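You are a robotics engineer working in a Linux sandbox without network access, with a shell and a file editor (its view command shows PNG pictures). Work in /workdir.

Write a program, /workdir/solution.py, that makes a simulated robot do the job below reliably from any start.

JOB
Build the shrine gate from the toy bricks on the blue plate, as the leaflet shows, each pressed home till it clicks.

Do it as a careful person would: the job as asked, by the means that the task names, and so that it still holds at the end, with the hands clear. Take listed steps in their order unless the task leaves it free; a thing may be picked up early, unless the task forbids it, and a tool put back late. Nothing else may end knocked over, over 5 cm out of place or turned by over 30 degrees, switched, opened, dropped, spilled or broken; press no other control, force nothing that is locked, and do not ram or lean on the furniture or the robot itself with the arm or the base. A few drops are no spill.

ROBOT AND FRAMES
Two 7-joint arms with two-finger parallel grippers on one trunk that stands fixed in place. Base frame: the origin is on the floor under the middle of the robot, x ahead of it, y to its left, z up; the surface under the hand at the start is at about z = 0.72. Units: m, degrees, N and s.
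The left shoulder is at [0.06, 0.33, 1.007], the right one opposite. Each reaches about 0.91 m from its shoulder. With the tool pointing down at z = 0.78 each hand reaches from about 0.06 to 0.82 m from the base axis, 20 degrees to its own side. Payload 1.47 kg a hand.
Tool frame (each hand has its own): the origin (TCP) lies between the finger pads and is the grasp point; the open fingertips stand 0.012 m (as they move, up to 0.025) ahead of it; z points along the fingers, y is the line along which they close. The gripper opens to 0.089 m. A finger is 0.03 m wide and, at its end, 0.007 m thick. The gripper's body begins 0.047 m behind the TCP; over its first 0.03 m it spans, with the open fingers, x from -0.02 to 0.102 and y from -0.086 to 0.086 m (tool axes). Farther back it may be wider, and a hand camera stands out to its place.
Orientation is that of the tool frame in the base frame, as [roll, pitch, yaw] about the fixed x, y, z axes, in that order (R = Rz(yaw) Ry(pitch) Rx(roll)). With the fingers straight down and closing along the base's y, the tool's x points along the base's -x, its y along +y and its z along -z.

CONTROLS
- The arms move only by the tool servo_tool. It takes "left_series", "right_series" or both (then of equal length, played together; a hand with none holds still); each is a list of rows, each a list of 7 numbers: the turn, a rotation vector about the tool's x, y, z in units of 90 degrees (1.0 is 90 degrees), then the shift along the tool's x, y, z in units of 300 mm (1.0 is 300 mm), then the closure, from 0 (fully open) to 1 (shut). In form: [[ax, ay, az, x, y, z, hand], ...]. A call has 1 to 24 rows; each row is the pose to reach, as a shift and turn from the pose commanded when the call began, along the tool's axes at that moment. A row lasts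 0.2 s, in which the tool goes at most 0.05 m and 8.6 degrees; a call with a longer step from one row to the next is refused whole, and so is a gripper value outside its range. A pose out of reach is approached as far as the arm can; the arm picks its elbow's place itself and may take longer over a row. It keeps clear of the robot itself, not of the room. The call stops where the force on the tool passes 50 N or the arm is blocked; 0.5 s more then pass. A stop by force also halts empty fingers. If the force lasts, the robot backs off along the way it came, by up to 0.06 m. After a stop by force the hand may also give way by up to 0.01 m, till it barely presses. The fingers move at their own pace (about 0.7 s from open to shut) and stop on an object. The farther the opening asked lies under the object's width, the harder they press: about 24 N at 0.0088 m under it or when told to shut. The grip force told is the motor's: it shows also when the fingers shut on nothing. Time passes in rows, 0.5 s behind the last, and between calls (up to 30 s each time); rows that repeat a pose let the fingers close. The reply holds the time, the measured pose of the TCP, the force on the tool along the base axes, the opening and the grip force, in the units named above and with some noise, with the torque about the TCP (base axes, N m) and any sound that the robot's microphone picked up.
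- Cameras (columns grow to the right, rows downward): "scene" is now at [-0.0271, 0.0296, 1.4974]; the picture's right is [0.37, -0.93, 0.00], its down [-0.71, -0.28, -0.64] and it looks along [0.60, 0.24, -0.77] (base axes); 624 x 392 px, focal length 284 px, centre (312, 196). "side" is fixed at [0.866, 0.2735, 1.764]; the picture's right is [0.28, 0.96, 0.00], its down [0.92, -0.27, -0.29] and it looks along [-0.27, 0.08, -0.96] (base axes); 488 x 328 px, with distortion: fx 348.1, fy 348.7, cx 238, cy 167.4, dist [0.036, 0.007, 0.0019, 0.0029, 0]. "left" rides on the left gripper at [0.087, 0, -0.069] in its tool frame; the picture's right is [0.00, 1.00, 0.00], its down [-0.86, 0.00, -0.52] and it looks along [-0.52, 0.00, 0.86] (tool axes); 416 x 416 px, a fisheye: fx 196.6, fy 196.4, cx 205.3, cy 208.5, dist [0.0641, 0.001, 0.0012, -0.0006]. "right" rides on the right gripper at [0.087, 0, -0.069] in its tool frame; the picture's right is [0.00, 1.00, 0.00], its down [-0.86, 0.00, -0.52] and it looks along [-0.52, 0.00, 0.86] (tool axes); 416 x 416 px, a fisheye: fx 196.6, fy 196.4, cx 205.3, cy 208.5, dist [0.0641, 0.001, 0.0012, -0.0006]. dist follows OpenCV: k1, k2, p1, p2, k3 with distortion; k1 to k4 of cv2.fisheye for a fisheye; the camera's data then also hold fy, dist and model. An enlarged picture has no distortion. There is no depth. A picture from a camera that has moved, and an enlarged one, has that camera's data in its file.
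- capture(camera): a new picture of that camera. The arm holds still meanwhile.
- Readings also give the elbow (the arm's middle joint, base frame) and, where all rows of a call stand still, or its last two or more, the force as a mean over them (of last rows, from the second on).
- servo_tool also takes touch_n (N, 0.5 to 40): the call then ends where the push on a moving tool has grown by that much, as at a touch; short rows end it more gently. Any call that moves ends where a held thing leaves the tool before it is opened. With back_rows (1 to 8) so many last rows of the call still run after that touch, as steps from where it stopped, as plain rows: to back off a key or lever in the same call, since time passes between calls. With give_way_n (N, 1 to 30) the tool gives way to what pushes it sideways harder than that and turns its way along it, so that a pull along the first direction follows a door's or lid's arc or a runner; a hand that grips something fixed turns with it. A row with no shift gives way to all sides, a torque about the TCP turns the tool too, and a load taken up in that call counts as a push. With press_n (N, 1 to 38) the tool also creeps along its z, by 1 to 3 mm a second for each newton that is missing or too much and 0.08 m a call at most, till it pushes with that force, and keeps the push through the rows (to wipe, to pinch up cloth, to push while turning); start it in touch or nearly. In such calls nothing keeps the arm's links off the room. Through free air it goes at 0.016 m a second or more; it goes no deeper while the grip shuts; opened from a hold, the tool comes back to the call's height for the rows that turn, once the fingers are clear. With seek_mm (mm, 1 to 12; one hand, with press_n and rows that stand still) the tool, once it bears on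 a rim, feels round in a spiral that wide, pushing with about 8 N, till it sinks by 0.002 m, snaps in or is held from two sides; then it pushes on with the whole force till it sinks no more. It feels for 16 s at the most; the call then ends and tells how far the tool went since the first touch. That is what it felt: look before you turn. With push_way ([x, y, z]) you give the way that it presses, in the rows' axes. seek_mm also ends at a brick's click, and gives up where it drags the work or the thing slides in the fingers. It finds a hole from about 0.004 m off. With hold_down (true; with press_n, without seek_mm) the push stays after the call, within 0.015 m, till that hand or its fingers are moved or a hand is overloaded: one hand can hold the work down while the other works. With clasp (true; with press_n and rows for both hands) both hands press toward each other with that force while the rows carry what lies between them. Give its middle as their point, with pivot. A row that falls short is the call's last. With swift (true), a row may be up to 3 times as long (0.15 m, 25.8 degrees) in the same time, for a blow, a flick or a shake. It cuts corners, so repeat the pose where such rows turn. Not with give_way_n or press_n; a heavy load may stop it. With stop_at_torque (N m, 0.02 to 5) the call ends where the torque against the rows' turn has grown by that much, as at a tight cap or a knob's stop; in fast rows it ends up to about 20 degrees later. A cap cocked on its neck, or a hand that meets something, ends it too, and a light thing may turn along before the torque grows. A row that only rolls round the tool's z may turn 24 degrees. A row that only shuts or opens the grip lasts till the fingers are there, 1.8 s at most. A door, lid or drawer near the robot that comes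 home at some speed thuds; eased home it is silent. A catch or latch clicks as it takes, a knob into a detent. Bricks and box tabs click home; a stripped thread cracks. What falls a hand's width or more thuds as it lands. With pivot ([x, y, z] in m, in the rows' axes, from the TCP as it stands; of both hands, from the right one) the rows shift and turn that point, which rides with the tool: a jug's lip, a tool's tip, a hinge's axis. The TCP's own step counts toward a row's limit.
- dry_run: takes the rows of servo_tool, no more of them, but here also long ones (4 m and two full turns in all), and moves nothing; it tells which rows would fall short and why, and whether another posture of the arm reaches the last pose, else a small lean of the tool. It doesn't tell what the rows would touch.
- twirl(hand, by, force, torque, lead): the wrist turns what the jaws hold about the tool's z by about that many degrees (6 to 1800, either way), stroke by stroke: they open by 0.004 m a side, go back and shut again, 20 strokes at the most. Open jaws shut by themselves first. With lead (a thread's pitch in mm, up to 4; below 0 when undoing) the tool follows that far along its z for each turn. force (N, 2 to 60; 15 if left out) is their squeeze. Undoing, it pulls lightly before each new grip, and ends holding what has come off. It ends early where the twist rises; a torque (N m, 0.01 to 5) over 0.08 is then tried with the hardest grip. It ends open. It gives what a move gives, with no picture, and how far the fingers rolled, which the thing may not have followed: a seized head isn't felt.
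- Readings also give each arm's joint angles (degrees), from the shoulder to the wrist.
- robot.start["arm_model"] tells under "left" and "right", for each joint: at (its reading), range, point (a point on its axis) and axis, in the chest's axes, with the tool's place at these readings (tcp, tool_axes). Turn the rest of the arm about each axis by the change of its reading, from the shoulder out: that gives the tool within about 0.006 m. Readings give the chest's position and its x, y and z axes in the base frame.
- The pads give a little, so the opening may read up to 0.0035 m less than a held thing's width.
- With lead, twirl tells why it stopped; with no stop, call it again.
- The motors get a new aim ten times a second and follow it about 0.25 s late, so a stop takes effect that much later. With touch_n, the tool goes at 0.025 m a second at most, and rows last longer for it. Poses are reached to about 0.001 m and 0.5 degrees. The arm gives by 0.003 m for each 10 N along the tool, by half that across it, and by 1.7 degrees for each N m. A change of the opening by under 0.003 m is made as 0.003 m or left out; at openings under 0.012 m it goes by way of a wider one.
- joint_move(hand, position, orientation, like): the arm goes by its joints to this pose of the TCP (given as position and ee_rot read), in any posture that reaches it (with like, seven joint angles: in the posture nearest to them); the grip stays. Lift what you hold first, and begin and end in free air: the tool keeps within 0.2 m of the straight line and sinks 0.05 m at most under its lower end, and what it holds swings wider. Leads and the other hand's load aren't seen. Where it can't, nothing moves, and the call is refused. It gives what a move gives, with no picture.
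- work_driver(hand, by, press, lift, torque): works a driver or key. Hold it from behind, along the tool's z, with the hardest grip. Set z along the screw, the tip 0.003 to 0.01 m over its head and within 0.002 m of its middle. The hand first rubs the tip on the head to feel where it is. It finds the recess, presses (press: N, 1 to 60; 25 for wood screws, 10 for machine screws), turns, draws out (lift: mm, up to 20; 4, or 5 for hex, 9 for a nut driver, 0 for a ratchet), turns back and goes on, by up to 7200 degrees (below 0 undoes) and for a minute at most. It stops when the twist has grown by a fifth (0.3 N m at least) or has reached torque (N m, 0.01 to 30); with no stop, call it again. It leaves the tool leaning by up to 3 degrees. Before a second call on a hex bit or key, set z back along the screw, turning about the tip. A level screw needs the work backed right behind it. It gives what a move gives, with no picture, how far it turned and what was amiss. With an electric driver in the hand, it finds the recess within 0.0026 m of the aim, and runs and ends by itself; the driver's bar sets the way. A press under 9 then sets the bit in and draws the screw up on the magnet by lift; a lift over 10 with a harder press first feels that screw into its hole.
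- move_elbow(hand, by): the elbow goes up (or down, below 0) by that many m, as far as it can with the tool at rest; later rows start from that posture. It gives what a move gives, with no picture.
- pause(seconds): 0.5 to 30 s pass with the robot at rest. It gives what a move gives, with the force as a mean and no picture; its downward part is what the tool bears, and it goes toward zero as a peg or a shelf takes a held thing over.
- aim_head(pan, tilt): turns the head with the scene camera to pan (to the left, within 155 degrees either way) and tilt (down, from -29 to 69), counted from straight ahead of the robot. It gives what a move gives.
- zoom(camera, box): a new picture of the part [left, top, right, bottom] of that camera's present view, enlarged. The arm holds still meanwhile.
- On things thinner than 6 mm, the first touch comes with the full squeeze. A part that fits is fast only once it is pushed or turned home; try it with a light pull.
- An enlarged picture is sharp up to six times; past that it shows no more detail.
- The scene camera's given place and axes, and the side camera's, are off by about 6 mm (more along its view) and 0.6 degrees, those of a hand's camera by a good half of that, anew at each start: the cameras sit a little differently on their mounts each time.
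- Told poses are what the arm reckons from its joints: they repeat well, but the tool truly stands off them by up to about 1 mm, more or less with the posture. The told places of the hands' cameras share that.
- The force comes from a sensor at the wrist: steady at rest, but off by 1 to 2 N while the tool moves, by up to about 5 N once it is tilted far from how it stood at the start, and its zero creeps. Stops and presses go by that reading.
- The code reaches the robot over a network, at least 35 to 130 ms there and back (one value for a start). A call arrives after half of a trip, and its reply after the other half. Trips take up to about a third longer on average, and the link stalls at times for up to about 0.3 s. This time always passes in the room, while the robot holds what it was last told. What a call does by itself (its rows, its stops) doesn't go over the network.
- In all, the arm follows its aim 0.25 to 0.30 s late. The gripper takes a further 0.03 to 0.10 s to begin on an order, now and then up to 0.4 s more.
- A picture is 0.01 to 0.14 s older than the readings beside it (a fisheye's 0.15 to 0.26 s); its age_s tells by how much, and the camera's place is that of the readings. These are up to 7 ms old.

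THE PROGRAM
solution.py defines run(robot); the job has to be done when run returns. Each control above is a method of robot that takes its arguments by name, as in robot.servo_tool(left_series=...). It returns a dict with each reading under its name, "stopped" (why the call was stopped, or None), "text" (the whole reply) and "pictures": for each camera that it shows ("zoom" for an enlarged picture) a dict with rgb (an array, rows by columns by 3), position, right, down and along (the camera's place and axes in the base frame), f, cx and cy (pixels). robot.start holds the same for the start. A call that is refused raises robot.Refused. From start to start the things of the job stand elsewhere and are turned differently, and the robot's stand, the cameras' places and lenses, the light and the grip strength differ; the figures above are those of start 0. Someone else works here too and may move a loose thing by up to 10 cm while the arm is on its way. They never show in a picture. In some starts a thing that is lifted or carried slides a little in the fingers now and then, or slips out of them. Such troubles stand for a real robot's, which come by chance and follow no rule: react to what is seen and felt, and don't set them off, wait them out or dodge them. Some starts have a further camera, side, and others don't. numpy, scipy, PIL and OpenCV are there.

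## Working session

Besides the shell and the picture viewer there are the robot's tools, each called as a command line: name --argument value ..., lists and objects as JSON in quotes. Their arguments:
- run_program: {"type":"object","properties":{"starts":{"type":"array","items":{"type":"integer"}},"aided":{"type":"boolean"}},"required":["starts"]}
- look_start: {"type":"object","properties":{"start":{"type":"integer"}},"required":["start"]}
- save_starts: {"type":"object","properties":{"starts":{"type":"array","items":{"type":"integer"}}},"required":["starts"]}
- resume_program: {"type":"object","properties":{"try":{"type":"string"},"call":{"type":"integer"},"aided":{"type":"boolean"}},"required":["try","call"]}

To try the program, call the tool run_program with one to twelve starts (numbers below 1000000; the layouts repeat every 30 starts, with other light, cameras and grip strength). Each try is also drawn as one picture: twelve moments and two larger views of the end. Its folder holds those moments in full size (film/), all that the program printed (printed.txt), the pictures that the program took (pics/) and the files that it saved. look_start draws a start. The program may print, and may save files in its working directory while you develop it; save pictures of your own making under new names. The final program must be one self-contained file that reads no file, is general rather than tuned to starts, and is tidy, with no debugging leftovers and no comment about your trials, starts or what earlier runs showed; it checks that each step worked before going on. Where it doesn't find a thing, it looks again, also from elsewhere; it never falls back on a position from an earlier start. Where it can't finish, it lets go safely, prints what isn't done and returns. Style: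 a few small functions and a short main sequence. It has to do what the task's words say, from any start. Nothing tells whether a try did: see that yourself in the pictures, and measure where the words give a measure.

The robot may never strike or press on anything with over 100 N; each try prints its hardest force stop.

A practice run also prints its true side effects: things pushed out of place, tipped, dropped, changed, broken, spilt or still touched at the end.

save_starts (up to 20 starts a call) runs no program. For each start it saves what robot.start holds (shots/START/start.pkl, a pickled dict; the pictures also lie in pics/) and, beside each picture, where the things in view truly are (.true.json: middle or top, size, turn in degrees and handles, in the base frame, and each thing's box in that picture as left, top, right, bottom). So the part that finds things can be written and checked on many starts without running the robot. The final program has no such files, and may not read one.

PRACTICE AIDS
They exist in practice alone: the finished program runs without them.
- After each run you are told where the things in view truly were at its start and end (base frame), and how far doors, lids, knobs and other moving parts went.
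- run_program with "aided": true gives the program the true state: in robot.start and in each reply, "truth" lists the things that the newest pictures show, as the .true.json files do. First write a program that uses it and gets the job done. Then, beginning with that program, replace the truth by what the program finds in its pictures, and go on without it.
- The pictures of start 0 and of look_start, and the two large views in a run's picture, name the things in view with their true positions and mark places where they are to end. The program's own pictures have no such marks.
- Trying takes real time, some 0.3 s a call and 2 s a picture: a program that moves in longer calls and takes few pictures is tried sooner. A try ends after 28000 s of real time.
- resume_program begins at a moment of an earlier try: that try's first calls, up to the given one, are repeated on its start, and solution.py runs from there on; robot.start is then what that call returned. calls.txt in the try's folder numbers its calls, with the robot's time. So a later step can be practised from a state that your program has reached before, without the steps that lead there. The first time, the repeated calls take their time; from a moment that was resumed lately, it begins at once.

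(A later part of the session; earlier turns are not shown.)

run_program --starts '[104,109,107,122,143,148,149,145,146,147,123,124]' --aided true

```text
start 104: the program ran to its end; ended at 894 s after 501 calls; force stops 0; side effects: none; picture: runs/027_start104/film.png
truly, at the start (base frame, m): blue base plate middle [0.69, 0.359, 0.725], turned 71.0 degrees; grey two-by-two brick middle [0.62, 0.563, 0.732], turned -115.0 degrees; grey two-by-two brick middle [0.65, -0.015, 0.732], turned -95.0 degrees; red two-by-two brick middle [0.544, 0.42, 0.732], turned -97.0 degrees; red two-by-two brick middle [0.584, 0.63, 0.732], turned -51.0 degrees; red two-by-two brick middle [0.577, 0.357, 0.732], turned -57.0 degrees; red two-by-two brick middle [0.526, 0.16, 0.732], turned -75.0 degrees; red two-by-eight building plate middle [0.433, 0.161, 0.725], turned -93.0 degrees; yellow two-by-two brick middle [0.478, 0.491, 0.732], turned -75.0 degrees; red two-by-two brick middle [0.793, 0.408, 0.732], turned -95.0 degrees; red two-by-two brick middle [0.696, 0.48, 0.732], turned 70.0 degrees; red two-by-eight brick middle [0.678, 0.125, 0.732], turned 96.0 degrees; black two-by-four brick middle [0.51, 0.28, 0.732], turned -113.0 degrees; black two-by-three sloped brick middle [0.601, 0.096, 0.732], turned -95.0 degrees; black two-by-three sloped brick middle [0.744, 0.586, 0.732], turned 91.0 degrees; leaflet middle [0.311, 0.514, 0.853], turned 88.0 degrees
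truly, at the end (base frame, m): blue base plate middle [0.686, 0.358, 0.725], turned 72.0 degrees; grey two-by-two brick middle [0.696, 0.388, 0.738], turned -108.0 degrees; grey two-by-two brick middle [0.676, 0.327, 0.738], turned -18.0 degrees; red two-by-two brick middle [0.696, 0.388, 0.777], turned -18.0 degrees; red two-by-two brick middle [0.676, 0.327, 0.802], turned 162.0 degrees; red two-by-two brick middle [0.696, 0.388, 0.757], turned -18.0 degrees; red two-by-two brick middle [0.696, 0.388, 0.802], turned -18.0 degrees; red two-by-eight building plate middle [0.686, 0.357, 0.789], turned -108.0 degrees; yellow two-by-two brick middle [0.686, 0.357, 0.802], turned -18.0 degrees; red two-by-two brick middle [0.676, 0.327, 0.777], turned 162.0 degrees; red two-by-two brick middle [0.676, 0.327, 0.757], turned 72.0 degrees; red two-by-eight brick middle [0.686, 0.357, 0.821], turned 72.0 degrees; black two-by-four brick middle [0.686, 0.357, 0.841], turned -108.0 degrees; black two-by-three sloped brick middle [0.704, 0.411, 0.841], turned 72.0 degrees; black two-by-three sloped brick middle [0.669, 0.304, 0.841], turned -108.0 degrees; leaflet middle [0.311, 0.514, 0.853], turned 88.0 degrees
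Setback: the grey 2x2 brick did not meet the studs of its seat.
  recover at 61 step 0
Setback: the left arm did not get where it should (stopped in row 3 (left hand): the held thing left the tool;
  recover at 188 step 4
fallen 207 black2x3slope(0.598,0.725,66) 79
miss 5 257
tamp 10 416 True clicks False True
The shrine gate is built.

start 109: the program ran to its end; ended at 1138 s after 532 calls; force stops 0; side effects: none; picture: runs/027_start109/film.png
truly, at the start (base frame, m): blue base plate middle [0.64, 0.325, 0.725], turned 92.0 degrees; grey two-by-two brick middle [0.651, 0.567, 0.732], turned -70.0 degrees; grey two-by-two brick middle [0.661, -0.014, 0.732], turned -128.0 degrees; red two-by-two brick middle [0.554, 0.409, 0.732], turned -91.0 degrees; red two-by-two brick middle [0.55, 0.618, 0.732], turned -68.0 degrees; red two-by-two brick middle [0.551, 0.36, 0.732], turned -97.0 degrees; red two-by-two brick middle [0.502, 0.197, 0.732], turned -99.0 degrees; red two-by-eight building plate middle [0.456, 0.074, 0.725], turned -92.0 degrees; yellow two-by-two brick middle [0.566, 0.476, 0.732], turned -92.0 degrees; red two-by-two brick middle [0.734, 0.413, 0.732], turned -122.0 degrees; red two-by-two brick middle [0.637, 0.494, 0.732], turned 71.0 degrees; red two-by-eight brick middle [0.752, 0.142, 0.732], turned 52.0 degrees; black two-by-four brick middle [0.554, 0.273, 0.732], turned -93.0 degrees; black two-by-three sloped brick middle [0.586, 0.093, 0.732], turned -63.0 degrees; black two-by-three sloped brick middle [0.741, 0.586, 0.732], turned 98.0 degrees; leaflet middle [0.359, 0.517, 0.853], turned 74.0 degrees
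truly, at the end (base frame, m): blue base plate middle [0.638, 0.324, 0.725], turned 92.0 degrees; grey two-by-two brick middle [0.637, 0.356, 0.738], turned -178.0 degrees; grey two-by-two brick middle [0.64, 0.292, 0.738], turned -178.0 degrees; red two-by-two brick middle [0.639, 0.292, 0.802], turned -178.0 degrees; red two-by-two brick middle [0.637, 0.356, 0.802], turned 2.0 degrees; red two-by-two brick middle [0.637, 0.356, 0.757], turned -178.0 degrees; red two-by-two brick middle [0.639, 0.292, 0.776], turned 2.0 degrees; red two-by-eight building plate middle [0.638, 0.324, 0.789], turned -88.0 degrees; yellow two-by-two brick middle [0.638, 0.324, 0.802], turned -178.0 degrees; red two-by-two brick middle [0.64, 0.292, 0.757], turned -178.0 degrees; red two-by-two brick middle [0.637, 0.356, 0.777], turned 2.0 degrees; red two-by-eight brick middle [0.638, 0.324, 0.821], turned 92.0 degrees; black two-by-four brick middle [0.638, 0.324, 0.841], turned -88.0 degrees; black two-by-three sloped brick middle [0.636, 0.38, 0.841], turned 92.0 degrees; black two-by-three sloped brick middle [0.64, 0.268, 0.841], turned -88.0 degrees; toy mallet middle [0.25, -0.264, 0.859], turned 90.0 degrees
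fallen 31 red2x2brick(0.554,0.410,z0.740,up[ 0.12  0.06 -0.99]) 44
fallen 40 red2x2brick(0.551,0.360,-7) 64
fallen 49 red2x8plate(0.456,0.074,-92) 61
fallen 94 red2x2brick(0.608,-0.039,z0.738,up[-1.   -0.    0.03]) 61
fallen 103 red2x8plate(0.456,0.074,-92) 62
fallen 112 black2x3slope(0.632,0.666,90) 60
fallen 144 black2x3slope(0.632,0.666,90) 61
tamp 10 446 True clicks False True
The shrine gate is built.

start 107: the program ran to its end; ended at 864 s after 481 calls; force stops 0; side effects: none; picture: runs/027_start107/film.png
truly, at the start (base frame, m): blue base plate middle [0.634, 0.365, 0.725], turned 89.0 degrees; grey two-by-two brick middle [0.723, 0.564, 0.732], turned -100.0 degrees; grey two-by-two brick middle [0.694, 0.133, 0.732], turned -86.0 degrees; red two-by-two brick middle [0.55, 0.415, 0.732], turned -81.0 degrees; red two-by-two brick middle [0.618, 0.574, 0.732], turned -87.0 degrees; red two-by-two brick middle [0.552, 0.354, 0.732], turned -77.0 degrees; red two-by-two brick middle [0.485, 0.253, 0.732], turned -112.0 degrees; red two-by-eight building plate middle [0.52, 0.082, 0.725], turned -87.0 degrees; yellow two-by-two brick middle [0.555, 0.503, 0.732], turned -91.0 degrees; red two-by-two brick middle [0.79, 0.42, 0.732], turned -89.0 degrees; red two-by-two brick middle [0.707, 0.39, 0.732], turned 61.0 degrees; red two-by-eight brick middle [0.794, 0.143, 0.732], turned 71.0 degrees; black two-by-four brick middle [0.637, 0.221, 0.732], turned -78.0 degrees; black two-by-three sloped brick middle [0.704, 0.208, 0.732], turned -89.0 degrees; black two-by-three sloped brick middle [0.806, 0.487, 0.732], turned 103.0 degrees; leaflet middle [0.41, 0.568, 0.853], turned 91.0 degrees
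truly, at the end (base frame, m): blue base plate middle [0.63, 0.363, 0.725], turned 89.0 degrees; grey two-by-two brick middle [0.63, 0.331, 0.738], turned 179.0 degrees; grey two-by-two brick middle [0.631, 0.395, 0.738], turned -1.0 degrees; red two-by-two brick middle [0.63, 0.331, 0.802], turned 179.0 degrees; red two-by-two brick middle [0.631, 0.395, 0.777], turned 179.0 degrees; red two-by-two brick middle [0.63, 0.331, 0.776], turned -1.0 degrees; red two-by-two brick middle [0.63, 0.331, 0.757], turned 179.0 degrees; red two-by-eight building plate middle [0.63, 0.363, 0.789], turned -91.0 degrees; yellow two-by-two brick middle [0.63, 0.363, 0.802], turned 179.0 degrees; red two-by-two brick middle [0.631, 0.395, 0.802], turned -1.0 degrees; red two-by-two brick middle [0.631, 0.395, 0.757], turned 179.0 degrees; red two-by-eight brick middle [0.63, 0.363, 0.821], turned 89.0 degrees; black two-by-four brick middle [0.63, 0.363, 0.841], turned -91.0 degrees; black two-by-three sloped brick middle [0.631, 0.419, 0.841], turned 89.0 degrees; black two-by-three sloped brick middle [0.629, 0.307, 0.841], turned -91.0 degrees; leaflet middle [0.41, 0.568, 0.853], turned 91.0 degrees
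tamp 10 396 True clicks False True
The shrine gate is built.

start 122: the program ran to its end; ended at 762 s after 461 calls; force stops 0; side effects: none; picture: runs/027_start122/film.png
truly, at the start (base frame, m): blue base plate middle [0.673, 0.311, 0.725], turned 65.0 degrees; grey two-by-two brick middle [0.61, 0.583, 0.732], turned -115.0 degrees; grey two-by-two brick middle [0.487, 0.035, 0.732], turned -97.0 degrees; red two-by-two brick middle [0.616, 0.452, 0.732], turned -67.0 degrees; red two-by-two brick middle [0.676, 0.619, 0.732], turned -74.0 degrees; red two-by-two brick middle [0.571, 0.393, 0.732], turned -116.0 degrees; red two-by-two brick middle [0.545, 0.155, 0.732], turned -112.0 degrees; red two-by-eight building plate middle [0.423, 0.177, 0.725], turned -50.0 degrees; yellow two-by-two brick middle [0.552, 0.469, 0.732], turned -114.0 degrees; red two-by-two brick middle [0.743, 0.439, 0.732], turned -99.0 degrees; red two-by-two brick middle [0.67, 0.478, 0.732], turned 95.0 degrees; red two-by-eight brick middle [0.803, 0.072, 0.732], turned 77.0 degrees; black two-by-four brick middle [0.548, 0.264, 0.732], turned -115.0 degrees; black two-by-three sloped brick middle [0.617, 0.101, 0.732], turned -52.0 degrees; black two-by-three sloped brick middle [0.759, 0.525, 0.732], turned 118.0 degrees; toy box middle [0.29, -0.062, 0.809], turned 90.0 degrees
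truly, at the end (base frame, m): blue base plate middle [0.67, 0.31, 0.725], turned 64.0 degrees; grey two-by-two brick middle [0.684, 0.339, 0.738], turned -116.0 degrees; grey two-by-two brick middle [0.656, 0.281, 0.738], turned -26.0 degrees; red two-by-two brick middle [0.684, 0.338, 0.776], turned -26.0 degrees; red two-by-two brick middle [0.656, 0.281, 0.802], turned 154.0 degrees; red two-by-two brick middle [0.684, 0.339, 0.757], turned 154.0 degrees; red two-by-two brick middle [0.684, 0.338, 0.802], turned -26.0 degrees; red two-by-eight building plate middle [0.67, 0.31, 0.789], turned 64.0 degrees; yellow two-by-two brick middle [0.67, 0.31, 0.802], turned 154.0 degrees; red two-by-two brick middle [0.656, 0.281, 0.757], turned -26.0 degrees; red two-by-two brick middle [0.656, 0.281, 0.777], turned 154.0 degrees; red two-by-eight brick middle [0.67, 0.31, 0.821], turned 64.0 degrees; black two-by-four brick middle [0.67, 0.31, 0.841], turned -116.0 degrees; black two-by-three sloped brick middle [0.694, 0.36, 0.841], turned 65.0 degrees; black two-by-three sloped brick middle [0.646, 0.259, 0.841], turned -116.0 degrees; toy mallet middle [0.25, -0.264, 0.859], turned 90.0 degrees
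miss 6 243
tamp 10 376 True clicks False True
The shrine gate is built.

start 143: the program ran to its end; ended at 714 s after 420 calls; force stops 1, the hardest at 50 N; side effects: none; picture: runs/027_start143/film.png
truly, at the start (base frame, m): blue base plate middle [0.632, 0.303, 0.725], turned 85.0 degrees; grey two-by-two brick middle [0.741, 0.533, 0.732], turned -101.0 degrees; grey two-by-two brick middle [0.57, 0.013, 0.732], turned -82.0 degrees; red two-by-two brick middle [0.584, 0.428, 0.732], turned -75.0 degrees; red two-by-two brick middle [0.69, 0.636, 0.732], turned -94.0 degrees; red two-by-two brick middle [0.523, 0.357, 0.732], turned -89.0 degrees; red two-by-two brick middle [0.592, 0.138, 0.732], turned -68.0 degrees; red two-by-eight building plate middle [0.454, 0.19, 0.725], turned -84.0 degrees; yellow two-by-two brick middle [0.543, 0.519, 0.732], turned -97.0 degrees; red two-by-two brick middle [0.763, 0.474, 0.732], turned -87.0 degrees; red two-by-two brick middle [0.507, 0.432, 0.732], turned 72.0 degrees; red two-by-eight brick middle [0.709, 0.028, 0.732], turned 126.0 degrees; black two-by-four brick middle [0.516, 0.292, 0.732], turned -90.0 degrees; black two-by-three sloped brick middle [0.712, 0.146, 0.732], turned -74.0 degrees; black two-by-three sloped brick middle [0.812, 0.545, 0.732], turned 105.0 degrees; leaflet middle [0.318, 0.557, 0.853], turned 91.0 degrees
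truly, at the end (base frame, m): blue base plate middle [0.629, 0.299, 0.725], turned 86.0 degrees; grey two-by-two brick middle [0.627, 0.267, 0.738], turned -94.0 degrees; grey two-by-two brick middle [0.632, 0.331, 0.738], turned -4.0 degrees; red two-by-two brick middle [0.632, 0.331, 0.757], turned -4.0 degrees; red two-by-two brick middle [0.627, 0.267, 0.802], turned -4.0 degrees; red two-by-two brick middle [0.627, 0.267, 0.777], turned -94.0 degrees; red two-by-two brick middle [0.627, 0.267, 0.757], turned -4.0 degrees; red two-by-eight building plate middle [0.629, 0.299, 0.789], turned -94.0 degrees; yellow two-by-two brick middle [0.629, 0.299, 0.802], turned 176.0 degrees; red two-by-two brick middle [0.632, 0.331, 0.802], turned 176.0 degrees; red two-by-two brick middle [0.632, 0.331, 0.777], turned -4.0 degrees; red two-by-eight brick middle [0.629, 0.299, 0.821], turned 86.0 degrees; black two-by-four brick middle [0.629, 0.299, 0.841], turned -94.0 degrees; black two-by-three sloped brick middle [0.633, 0.355, 0.841], turned 86.0 degrees; black two-by-three sloped brick middle [0.625, 0.243, 0.841], turned -94.0 degrees; toy mallet middle [0.25, -0.264, 0.859], turned 90.0 degrees
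tamp 10 333 True clicks False True
The shrine gate is built.

start 148: the program ran to its end; ended at 888 s after 513 calls; force stops 1, the hardest at 50 N; side effects: none; picture: runs/027_start148/film.png
truly, at the start (base frame, m): blue base plate middle [0.692, 0.324, 0.725], turned 85.0 degrees; grey two-by-two brick middle [0.619, 0.564, 0.732], turned -69.0 degrees; grey two-by-two brick middle [0.722, 0.041, 0.732], turned -125.0 degrees; red two-by-two brick middle [0.603, 0.457, 0.732], turned -85.0 degrees; red two-by-two brick middle [0.508, 0.553, 0.732], turned -110.0 degrees; red two-by-two brick middle [0.581, 0.372, 0.732], turned -90.0 degrees; red two-by-two brick middle [0.516, 0.171, 0.732], turned -72.0 degrees; red two-by-eight building plate middle [0.412, 0.214, 0.725], turned -110.0 degrees; yellow two-by-two brick middle [0.494, 0.444, 0.732], turned -104.0 degrees; red two-by-two brick middle [0.701, 0.491, 0.732], turned -56.0 degrees; red two-by-two brick middle [0.552, 0.482, 0.732], turned 96.0 degrees; red two-by-eight brick middle [0.798, 0.124, 0.732], turned 71.0 degrees; black two-by-four brick middle [0.592, 0.29, 0.732], turned -110.0 degrees; black two-by-three sloped brick middle [0.68, 0.167, 0.732], turned -101.0 degrees; black two-by-three sloped brick middle [0.749, 0.575, 0.732], turned 58.0 degrees; leaflet middle [0.314, 0.581, 0.853], turned 89.0 degrees
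truly, at the end (base frame, m): blue base plate middle [0.688, 0.324, 0.725], turned 86.0 degrees; grey two-by-two brick middle [0.69, 0.356, 0.738], turned -4.0 degrees; grey two-by-two brick middle [0.685, 0.292, 0.738], turned -4.0 degrees; red two-by-two brick middle [0.69, 0.356, 0.757], turned 176.0 degrees; red two-by-two brick middle [0.685, 0.292, 0.802], turned 85.0 degrees; red two-by-two brick middle [0.69, 0.356, 0.777], turned -4.0 degrees; red two-by-two brick middle [0.69, 0.356, 0.802], turned -5.0 degrees; red two-by-eight building plate middle [0.688, 0.324, 0.789], turned -95.0 degrees; yellow two-by-two brick middle [0.688, 0.324, 0.802], turned 176.0 degrees; red two-by-two brick middle [0.685, 0.292, 0.757], turned -4.0 degrees; red two-by-two brick middle [0.685, 0.292, 0.777], turned -4.0 degrees; red two-by-eight brick middle [0.687, 0.324, 0.821], turned 85.0 degrees; black two-by-four brick middle [0.687, 0.324, 0.841], turned -95.0 degrees; black two-by-three sloped brick middle [0.692, 0.38, 0.841], turned 85.0 degrees; black two-by-three sloped brick middle [0.683, 0.268, 0.841], turned -95.0 degrees; toy mallet middle [0.25, -0.264, 0.859], turned 90.0 degrees
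Setback: the red 2x2 brick is not in the fingers.
  recover at 135 step 2
tamp 10 393 True clicks False True
miss 11 419
tamp 11 456 True clicks False True
The shrine gate is built.

start 149: the program ran to its end; ended at 794 s after 461 calls; force stops 0; side effects: none; picture: runs/027_start149/film.png
truly, at the start (base frame, m): blue base plate middle [0.653, 0.345, 0.725], turned 97.0 degrees; grey two-by-two brick middle [0.699, 0.621, 0.732], turned -119.0 degrees; grey two-by-two brick middle [0.617, 0.032, 0.732], turned -91.0 degrees; red two-by-two brick middle [0.485, 0.379, 0.732], turned -57.0 degrees; red two-by-two brick middle [0.478, 0.574, 0.732], turned -50.0 degrees; red two-by-two brick middle [0.575, 0.424, 0.732], turned -105.0 degrees; red two-by-two brick middle [0.494, 0.198, 0.732], turned -118.0 degrees; red two-by-eight building plate middle [0.51, 0.047, 0.725], turned -80.0 degrees; yellow two-by-two brick middle [0.514, 0.511, 0.732], turned -108.0 degrees; red two-by-two brick middle [0.811, 0.38, 0.732], turned -92.0 degrees; red two-by-two brick middle [0.683, 0.495, 0.732], turned 65.0 degrees; red two-by-eight brick middle [0.806, 0.1, 0.732], turned 124.0 degrees; black two-by-four brick middle [0.553, 0.262, 0.732], turned -82.0 degrees; black two-by-three sloped brick middle [0.645, 0.095, 0.732], turned -53.0 degrees; black two-by-three sloped brick middle [0.777, 0.473, 0.732], turned 121.0 degrees; leaflet middle [0.322, 0.516, 0.853], turned 88.0 degrees
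truly, at the end (base frame, m): blue base plate middle [0.65, 0.346, 0.725], turned 97.0 degrees; grey two-by-two brick middle [0.647, 0.377, 0.738], turned -83.0 degrees; grey two-by-two brick middle [0.654, 0.314, 0.738], turned 7.0 degrees; red two-by-two brick middle [0.647, 0.377, 0.802], turned 7.0 degrees; red two-by-two brick middle [0.654, 0.314, 0.802], turned -173.0 degrees; red two-by-two brick middle [0.647, 0.377, 0.777], turned -173.0 degrees; red two-by-two brick middle [0.654, 0.314, 0.777], turned -173.0 degrees; red two-by-eight building plate middle [0.65, 0.346, 0.789], turned -83.0 degrees; yellow two-by-two brick middle [0.65, 0.346, 0.802], turned -173.0 degrees; red two-by-two brick middle [0.654, 0.314, 0.757], turned -173.0 degrees; red two-by-two brick middle [0.647, 0.377, 0.757], turned 7.0 degrees; red two-by-eight brick middle [0.65, 0.346, 0.821], turned -83.0 degrees; black two-by-four brick middle [0.65, 0.346, 0.841], turned -83.0 degrees; black two-by-three sloped brick middle [0.644, 0.401, 0.841], turned 97.0 degrees; black two-by-three sloped brick middle [0.657, 0.29, 0.841], turned -83.0 degrees; toy mallet middle [0.25, -0.264, 0.859], turned 90.0 degrees
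tamp 10 374 True clicks False True
The shrine gate is built.

start 145: the program ran to its end; ended at 799 s after 458 calls; force stops 1, the hardest at 50 N; side effects: none; picture: runs/027_start145/film.png
truly, at the start (base frame, m): blue base plate middle [0.688, 0.313, 0.725], turned 83.0 degrees; grey two-by-two brick middle [0.613, 0.567, 0.732], turned -115.0 degrees; grey two-by-two brick middle [0.635, -0.022, 0.732], turned -93.0 degrees; red two-by-two brick middle [0.609, 0.341, 0.732], turned -123.0 degrees; red two-by-two brick middle [0.496, 0.586, 0.732], turned -92.0 degrees; red two-by-two brick middle [0.61, 0.236, 0.732], turned -92.0 degrees; red two-by-two brick middle [0.619, 0.115, 0.732], turned -67.0 degrees; red two-by-eight building plate middle [0.483, 0.125, 0.725], turned -96.0 degrees; yellow two-by-two brick middle [0.629, 0.439, 0.732], turned -106.0 degrees; red two-by-two brick middle [0.565, 0.405, 0.732], turned -58.0 degrees; red two-by-two brick middle [0.51, 0.388, 0.732], turned 93.0 degrees; red two-by-eight brick middle [0.747, 0.129, 0.732], turned 98.0 degrees; black two-by-four brick middle [0.506, 0.265, 0.732], turned -119.0 degrees; black two-by-three sloped brick middle [0.686, 0.146, 0.732], turned -84.0 degrees; black two-by-three sloped brick middle [0.764, 0.561, 0.732], turned 72.0 degrees; leaflet middle [0.321, 0.504, 0.853], turned 85.0 degrees
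truly, at the end (base frame, m): blue base plate middle [0.686, 0.313, 0.725], turned 85.0 degrees; grey two-by-two brick middle [0.689, 0.345, 0.738], turned -95.0 degrees; grey two-by-two brick middle [0.683, 0.281, 0.738], turned -5.0 degrees; red two-by-two brick middle [0.689, 0.345, 0.802], turned -5.0 degrees; red two-by-two brick middle [0.683, 0.281, 0.802], turned 175.0 degrees; red two-by-two brick middle [0.689, 0.345, 0.757], turned -5.0 degrees; red two-by-two brick middle [0.683, 0.281, 0.777], turned -95.0 degrees; red two-by-eight building plate middle [0.686, 0.313, 0.789], turned -95.0 degrees; yellow two-by-two brick middle [0.686, 0.313, 0.802], turned 175.0 degrees; red two-by-two brick middle [0.683, 0.281, 0.757], turned -5.0 degrees; red two-by-two brick middle [0.689, 0.345, 0.777], turned 175.0 degrees; red two-by-eight brick middle [0.686, 0.313, 0.821], turned 85.0 degrees; black two-by-four brick middle [0.686, 0.313, 0.841], turned -95.0 degrees; black two-by-three sloped brick middle [0.691, 0.369, 0.841], turned 85.0 degrees; black two-by-three sloped brick middle [0.681, 0.257, 0.841], turned -95.0 degrees; leaflet middle [0.321, 0.504, 0.853], turned 85.0 degrees
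miss 7 253
Setback: the red 2x2 brick is not where it was seen.
  recover at 267 step 8
tamp 10 371 True clicks False True
The shrine gate is built.

start 146: the program ran to its end; ended at 832 s after 504 calls; force stops 0; side effects: none; picture: runs/027_start146/film.png
truly, at the start (base frame, m): blue base plate middle [0.656, 0.319, 0.725], turned 102.0 degrees; grey two-by-two brick middle [0.596, 0.565, 0.732], turned -101.0 degrees; grey two-by-two brick middle [0.626, 0.074, 0.732], turned -112.0 degrees; red two-by-two brick middle [0.551, 0.415, 0.732], turned -101.0 degrees; red two-by-two brick middle [0.712, 0.637, 0.732], turned -87.0 degrees; red two-by-two brick middle [0.548, 0.357, 0.732], turned -88.0 degrees; red two-by-two brick middle [0.575, 0.169, 0.732], turned -126.0 degrees; red two-by-eight building plate middle [0.529, 0.056, 0.725], turned -125.0 degrees; yellow two-by-two brick middle [0.542, 0.466, 0.732], turned -94.0 degrees; red two-by-two brick middle [0.745, 0.46, 0.732], turned -64.0 degrees; red two-by-two brick middle [0.621, 0.47, 0.732], turned 64.0 degrees; red two-by-eight brick middle [0.778, 0.062, 0.732], turned 79.0 degrees; black two-by-four brick middle [0.562, 0.28, 0.732], turned -105.0 degrees; black two-by-three sloped brick middle [0.699, 0.068, 0.732], turned -120.0 degrees; black two-by-three sloped brick middle [0.74, 0.572, 0.732], turned 74.0 degrees; leaflet middle [0.36, 0.553, 0.853], turned 75.0 degrees
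truly, at the end (base frame, m): blue base plate middle [0.65, 0.317, 0.725], turned 102.0 degrees; grey two-by-two brick middle [0.657, 0.286, 0.738], turned -168.0 degrees; grey two-by-two brick middle [0.643, 0.349, 0.738], turned -168.0 degrees; red two-by-two brick middle [0.657, 0.286, 0.777], turned -78.0 degrees; red two-by-two brick middle [0.657, 0.286, 0.802], turned -168.0 degrees; red two-by-two brick middle [0.643, 0.349, 0.802], turned -78.0 degrees; red two-by-two brick middle [0.643, 0.349, 0.776], turned -168.0 degrees; red two-by-eight building plate middle [0.65, 0.317, 0.789], turned -78.0 degrees; yellow two-by-two brick middle [0.65, 0.317, 0.802], turned -168.0 degrees; red two-by-two brick middle [0.657, 0.286, 0.757], turned -168.0 degrees; red two-by-two brick middle [0.643, 0.349, 0.757], turned 12.0 degrees; red two-by-eight brick middle [0.65, 0.317, 0.821], turned 102.0 degrees; black two-by-four brick middle [0.65, 0.317, 0.841], turned -78.0 degrees; black two-by-three sloped brick middle [0.661, 0.262, 0.841], turned -78.0 degrees; black two-by-three sloped brick middle [0.639, 0.372, 0.841], turned 102.0 degrees; toy mallet middle [0.25, -0.264, 0.859], turned 90.0 degrees
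miss 0 83
Setback: the left arm did not get where it should (stopped in row 4 (left hand): the held thing left the tool;
  recover at 175 step 4
Setback: the left arm did not get where it should (stopped in row 3 (left hand): the held thing left the tool;
  recover at 331 step 9
miss 9 367
tamp 10 418 True clicks False True
The shrine gate is built.

start 147: the program ran to its end; ended at 811 s after 455 calls; force stops 0; side effects: none; picture: runs/027_start147/film.png
truly, at the start (base frame, m): blue base plate middle [0.637, 0.373, 0.725], turned 74.0 degrees; grey two-by-two brick middle [0.554, 0.568, 0.732], turned -65.0 degrees; grey two-by-two brick middle [0.619, 0.01, 0.732], turned -84.0 degrees; red two-by-two brick middle [0.539, 0.421, 0.732], turned -83.0 degrees; red two-by-two brick middle [0.547, 0.635, 0.732], turned -118.0 degrees; red two-by-two brick middle [0.532, 0.354, 0.732], turned -106.0 degrees; red two-by-two brick middle [0.552, 0.145, 0.732], turned -95.0 degrees; red two-by-eight building plate middle [0.431, 0.191, 0.725], turned -54.0 degrees; yellow two-by-two brick middle [0.546, 0.503, 0.732], turned -83.0 degrees; red two-by-two brick middle [0.695, 0.503, 0.732], turned -79.0 degrees; red two-by-two brick middle [0.622, 0.551, 0.732], turned 67.0 degrees; red two-by-eight brick middle [0.807, 0.183, 0.732], turned 120.0 degrees; black two-by-four brick middle [0.548, 0.264, 0.732], turned -99.0 degrees; black two-by-three sloped brick middle [0.658, 0.178, 0.732], turned -105.0 degrees; black two-by-three sloped brick middle [0.789, 0.565, 0.732], turned 86.0 degrees; leaflet middle [0.357, 0.541, 0.853], turned 102.0 degrees
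truly, at the end (base frame, m): blue base plate middle [0.628, 0.374, 0.725], turned 76.0 degrees; grey two-by-two brick middle [0.636, 0.405, 0.738], turned -14.0 degrees; grey two-by-two brick middle [0.62, 0.343, 0.738], turned -14.0 degrees; red two-by-two brick middle [0.636, 0.405, 0.802], turned -104.0 degrees; red two-by-two brick middle [0.62, 0.343, 0.777], turned -104.0 degrees; red two-by-two brick middle [0.62, 0.343, 0.802], turned 76.0 degrees; red two-by-two brick middle [0.636, 0.405, 0.777], turned -14.0 degrees; red two-by-eight building plate middle [0.628, 0.374, 0.789], turned -104.0 degrees; yellow two-by-two brick middle [0.628, 0.374, 0.802], turned -14.0 degrees; red two-by-two brick middle [0.636, 0.405, 0.757], turned -14.0 degrees; red two-by-two brick middle [0.62, 0.343, 0.757], turned -14.0 degrees; red two-by-eight brick middle [0.628, 0.374, 0.821], turned -104.0 degrees; black two-by-four brick middle [0.628, 0.374, 0.841], turned -104.0 degrees; black two-by-three sloped brick middle [0.615, 0.32, 0.841], turned -104.0 degrees; black two-by-three sloped brick middle [0.642, 0.428, 0.841], turned 76.0 degrees; leaflet middle [0.346, 0.538, 0.853], turned 101.0 degrees
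Setback: the red 2x2 brick is not where it was seen.
  recover at 257 step 8
fallen 277 red2x8brick(0.682,0.094,10) 59
tamp 13 454 True clicks False True
The shrine gate is built.

start 123: the program ran to its end; ended at 894 s after 490 calls; force stops 0; side effects: none; picture: runs/027_start123/film.png
truly, at the start (base frame, m): blue base plate middle [0.67, 0.342, 0.725], turned 68.0 degrees; grey two-by-two brick middle [0.71, 0.61, 0.732], turned -93.0 degrees; grey two-by-two brick middle [0.604, 0.012, 0.732], turned -65.0 degrees; red two-by-two brick middle [0.551, 0.436, 0.732], turned -91.0 degrees; red two-by-two brick middle [0.602, 0.558, 0.732], turned -102.0 degrees; red two-by-two brick middle [0.577, 0.315, 0.732], turned -97.0 degrees; red two-by-two brick middle [0.636, 0.139, 0.732], turned -76.0 degrees; red two-by-eight building plate middle [0.541, 0.086, 0.725], turned -85.0 degrees; yellow two-by-two brick middle [0.549, 0.528, 0.732], turned -94.0 degrees; red two-by-two brick middle [0.777, 0.466, 0.732], turned -81.0 degrees; red two-by-two brick middle [0.66, 0.558, 0.732], turned 93.0 degrees; red two-by-eight brick middle [0.762, 0.1, 0.732], turned 128.0 degrees; black two-by-four brick middle [0.488, 0.316, 0.732], turned -86.0 degrees; black two-by-three sloped brick middle [0.486, 0.23, 0.732], turned -99.0 degrees; black two-by-three sloped brick middle [0.755, 0.552, 0.732], turned 82.0 degrees; leaflet middle [0.372, 0.59, 0.853], turned 100.0 degrees
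truly, at the end (base frame, m): blue base plate middle [0.666, 0.34, 0.725], turned 69.0 degrees; grey two-by-two brick middle [0.678, 0.37, 0.738], turned 159.0 degrees; grey two-by-two brick middle [0.655, 0.311, 0.738], turned -111.0 degrees; red two-by-two brick middle [0.678, 0.37, 0.802], turned -21.0 degrees; red two-by-two brick middle [0.655, 0.311, 0.777], turned 159.0 degrees; red two-by-two brick middle [0.678, 0.37, 0.757], turned 159.0 degrees; red two-by-two brick middle [0.655, 0.311, 0.757], turned -21.0 degrees; red two-by-eight building plate middle [0.666, 0.34, 0.789], turned -111.0 degrees; yellow two-by-two brick middle [0.666, 0.34, 0.802], turned 159.0 degrees; red two-by-two brick middle [0.655, 0.31, 0.802], turned 159.0 degrees; red two-by-two brick middle [0.678, 0.37, 0.777], turned 159.0 degrees; red two-by-eight brick middle [0.666, 0.34, 0.821], turned -111.0 degrees; black two-by-four brick middle [0.666, 0.34, 0.841], turned -111.0 degrees; black two-by-three sloped brick middle [0.686, 0.393, 0.841], turned 69.0 degrees; black two-by-three sloped brick middle [0.646, 0.288, 0.841], turned -111.0 degrees; toy mallet middle [0.25, -0.264, 0.859], turned 90.0 degrees
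Setback: the yellow 2x2 brick is not in the fingers.
  recover at 264 step 7
fallen 284 red2x8brick(0.577,-0.088,-39) 58
tamp 10 405 True clicks False True
The shrine gate is built.

start 124: the program ran to its end; ended at 812 s after 480 calls; force stops 0; side effects: none; picture: runs/027_start124/film.png
truly, at the start (base frame, m): blue base plate middle [0.698, 0.368, 0.725], turned 101.0 degrees; grey two-by-two brick middle [0.601, 0.579, 0.732], turned -108.0 degrees; grey two-by-two brick middle [0.547, 0.134, 0.732], turned -71.0 degrees; red two-by-two brick middle [0.541, 0.429, 0.732], turned -92.0 degrees; red two-by-two brick middle [0.58, 0.659, 0.732], turned -69.0 degrees; red two-by-two brick middle [0.551, 0.333, 0.732], turned -85.0 degrees; red two-by-two brick middle [0.682, 0.233, 0.732], turned -72.0 degrees; red two-by-eight building plate middle [0.455, 0.141, 0.725], turned -93.0 degrees; yellow two-by-two brick middle [0.565, 0.494, 0.732], turned -108.0 degrees; red two-by-two brick middle [0.7, 0.494, 0.732], turned -77.0 degrees; red two-by-two brick middle [0.672, 0.557, 0.732], turned 106.0 degrees; red two-by-eight brick middle [0.71, 0.101, 0.732], turned 76.0 degrees; black two-by-four brick middle [0.61, 0.404, 0.732], turned -74.0 degrees; black two-by-three sloped brick middle [0.607, 0.189, 0.732], turned -70.0 degrees; black two-by-three sloped brick middle [0.799, 0.466, 0.732], turned 55.0 degrees; leaflet middle [0.411, 0.485, 0.853], turned 91.0 degrees
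truly, at the end (base frame, m): blue base plate middle [0.694, 0.366, 0.725], turned 100.0 degrees; grey two-by-two brick middle [0.689, 0.398, 0.738], turned -170.0 degrees; grey two-by-two brick middle [0.7, 0.335, 0.738], turned 10.0 degrees; red two-by-two brick middle [0.7, 0.335, 0.802], turned -170.0 degrees; red two-by-two brick middle [0.7, 0.335, 0.777], turned -170.0 degrees; red two-by-two brick middle [0.688, 0.398, 0.802], turned 10.0 degrees; red two-by-two brick middle [0.7, 0.335, 0.757], turned 10.0 degrees; red two-by-eight building plate middle [0.694, 0.366, 0.789], turned -80.0 degrees; yellow two-by-two brick middle [0.694, 0.366, 0.802], turned -170.0 degrees; red two-by-two brick middle [0.688, 0.398, 0.757], turned -170.0 degrees; red two-by-two brick middle [0.688, 0.398, 0.777], turned 10.0 degrees; red two-by-eight brick middle [0.694, 0.366, 0.821], turned 100.0 degrees; black two-by-four brick middle [0.694, 0.366, 0.841], turned -80.0 degrees; black two-by-three sloped brick middle [0.684, 0.421, 0.841], turned 100.0 degrees; black two-by-three sloped brick middle [0.704, 0.311, 0.841], turned -80.0 degrees; leaflet middle [0.411, 0.485, 0.853], turned 91.0 degrees
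Setback: the red 2x8 plate is not in the fingers.
  recover at 206 step 6
tamp 10 396 True clicks False True
The shrine gate is built.
```

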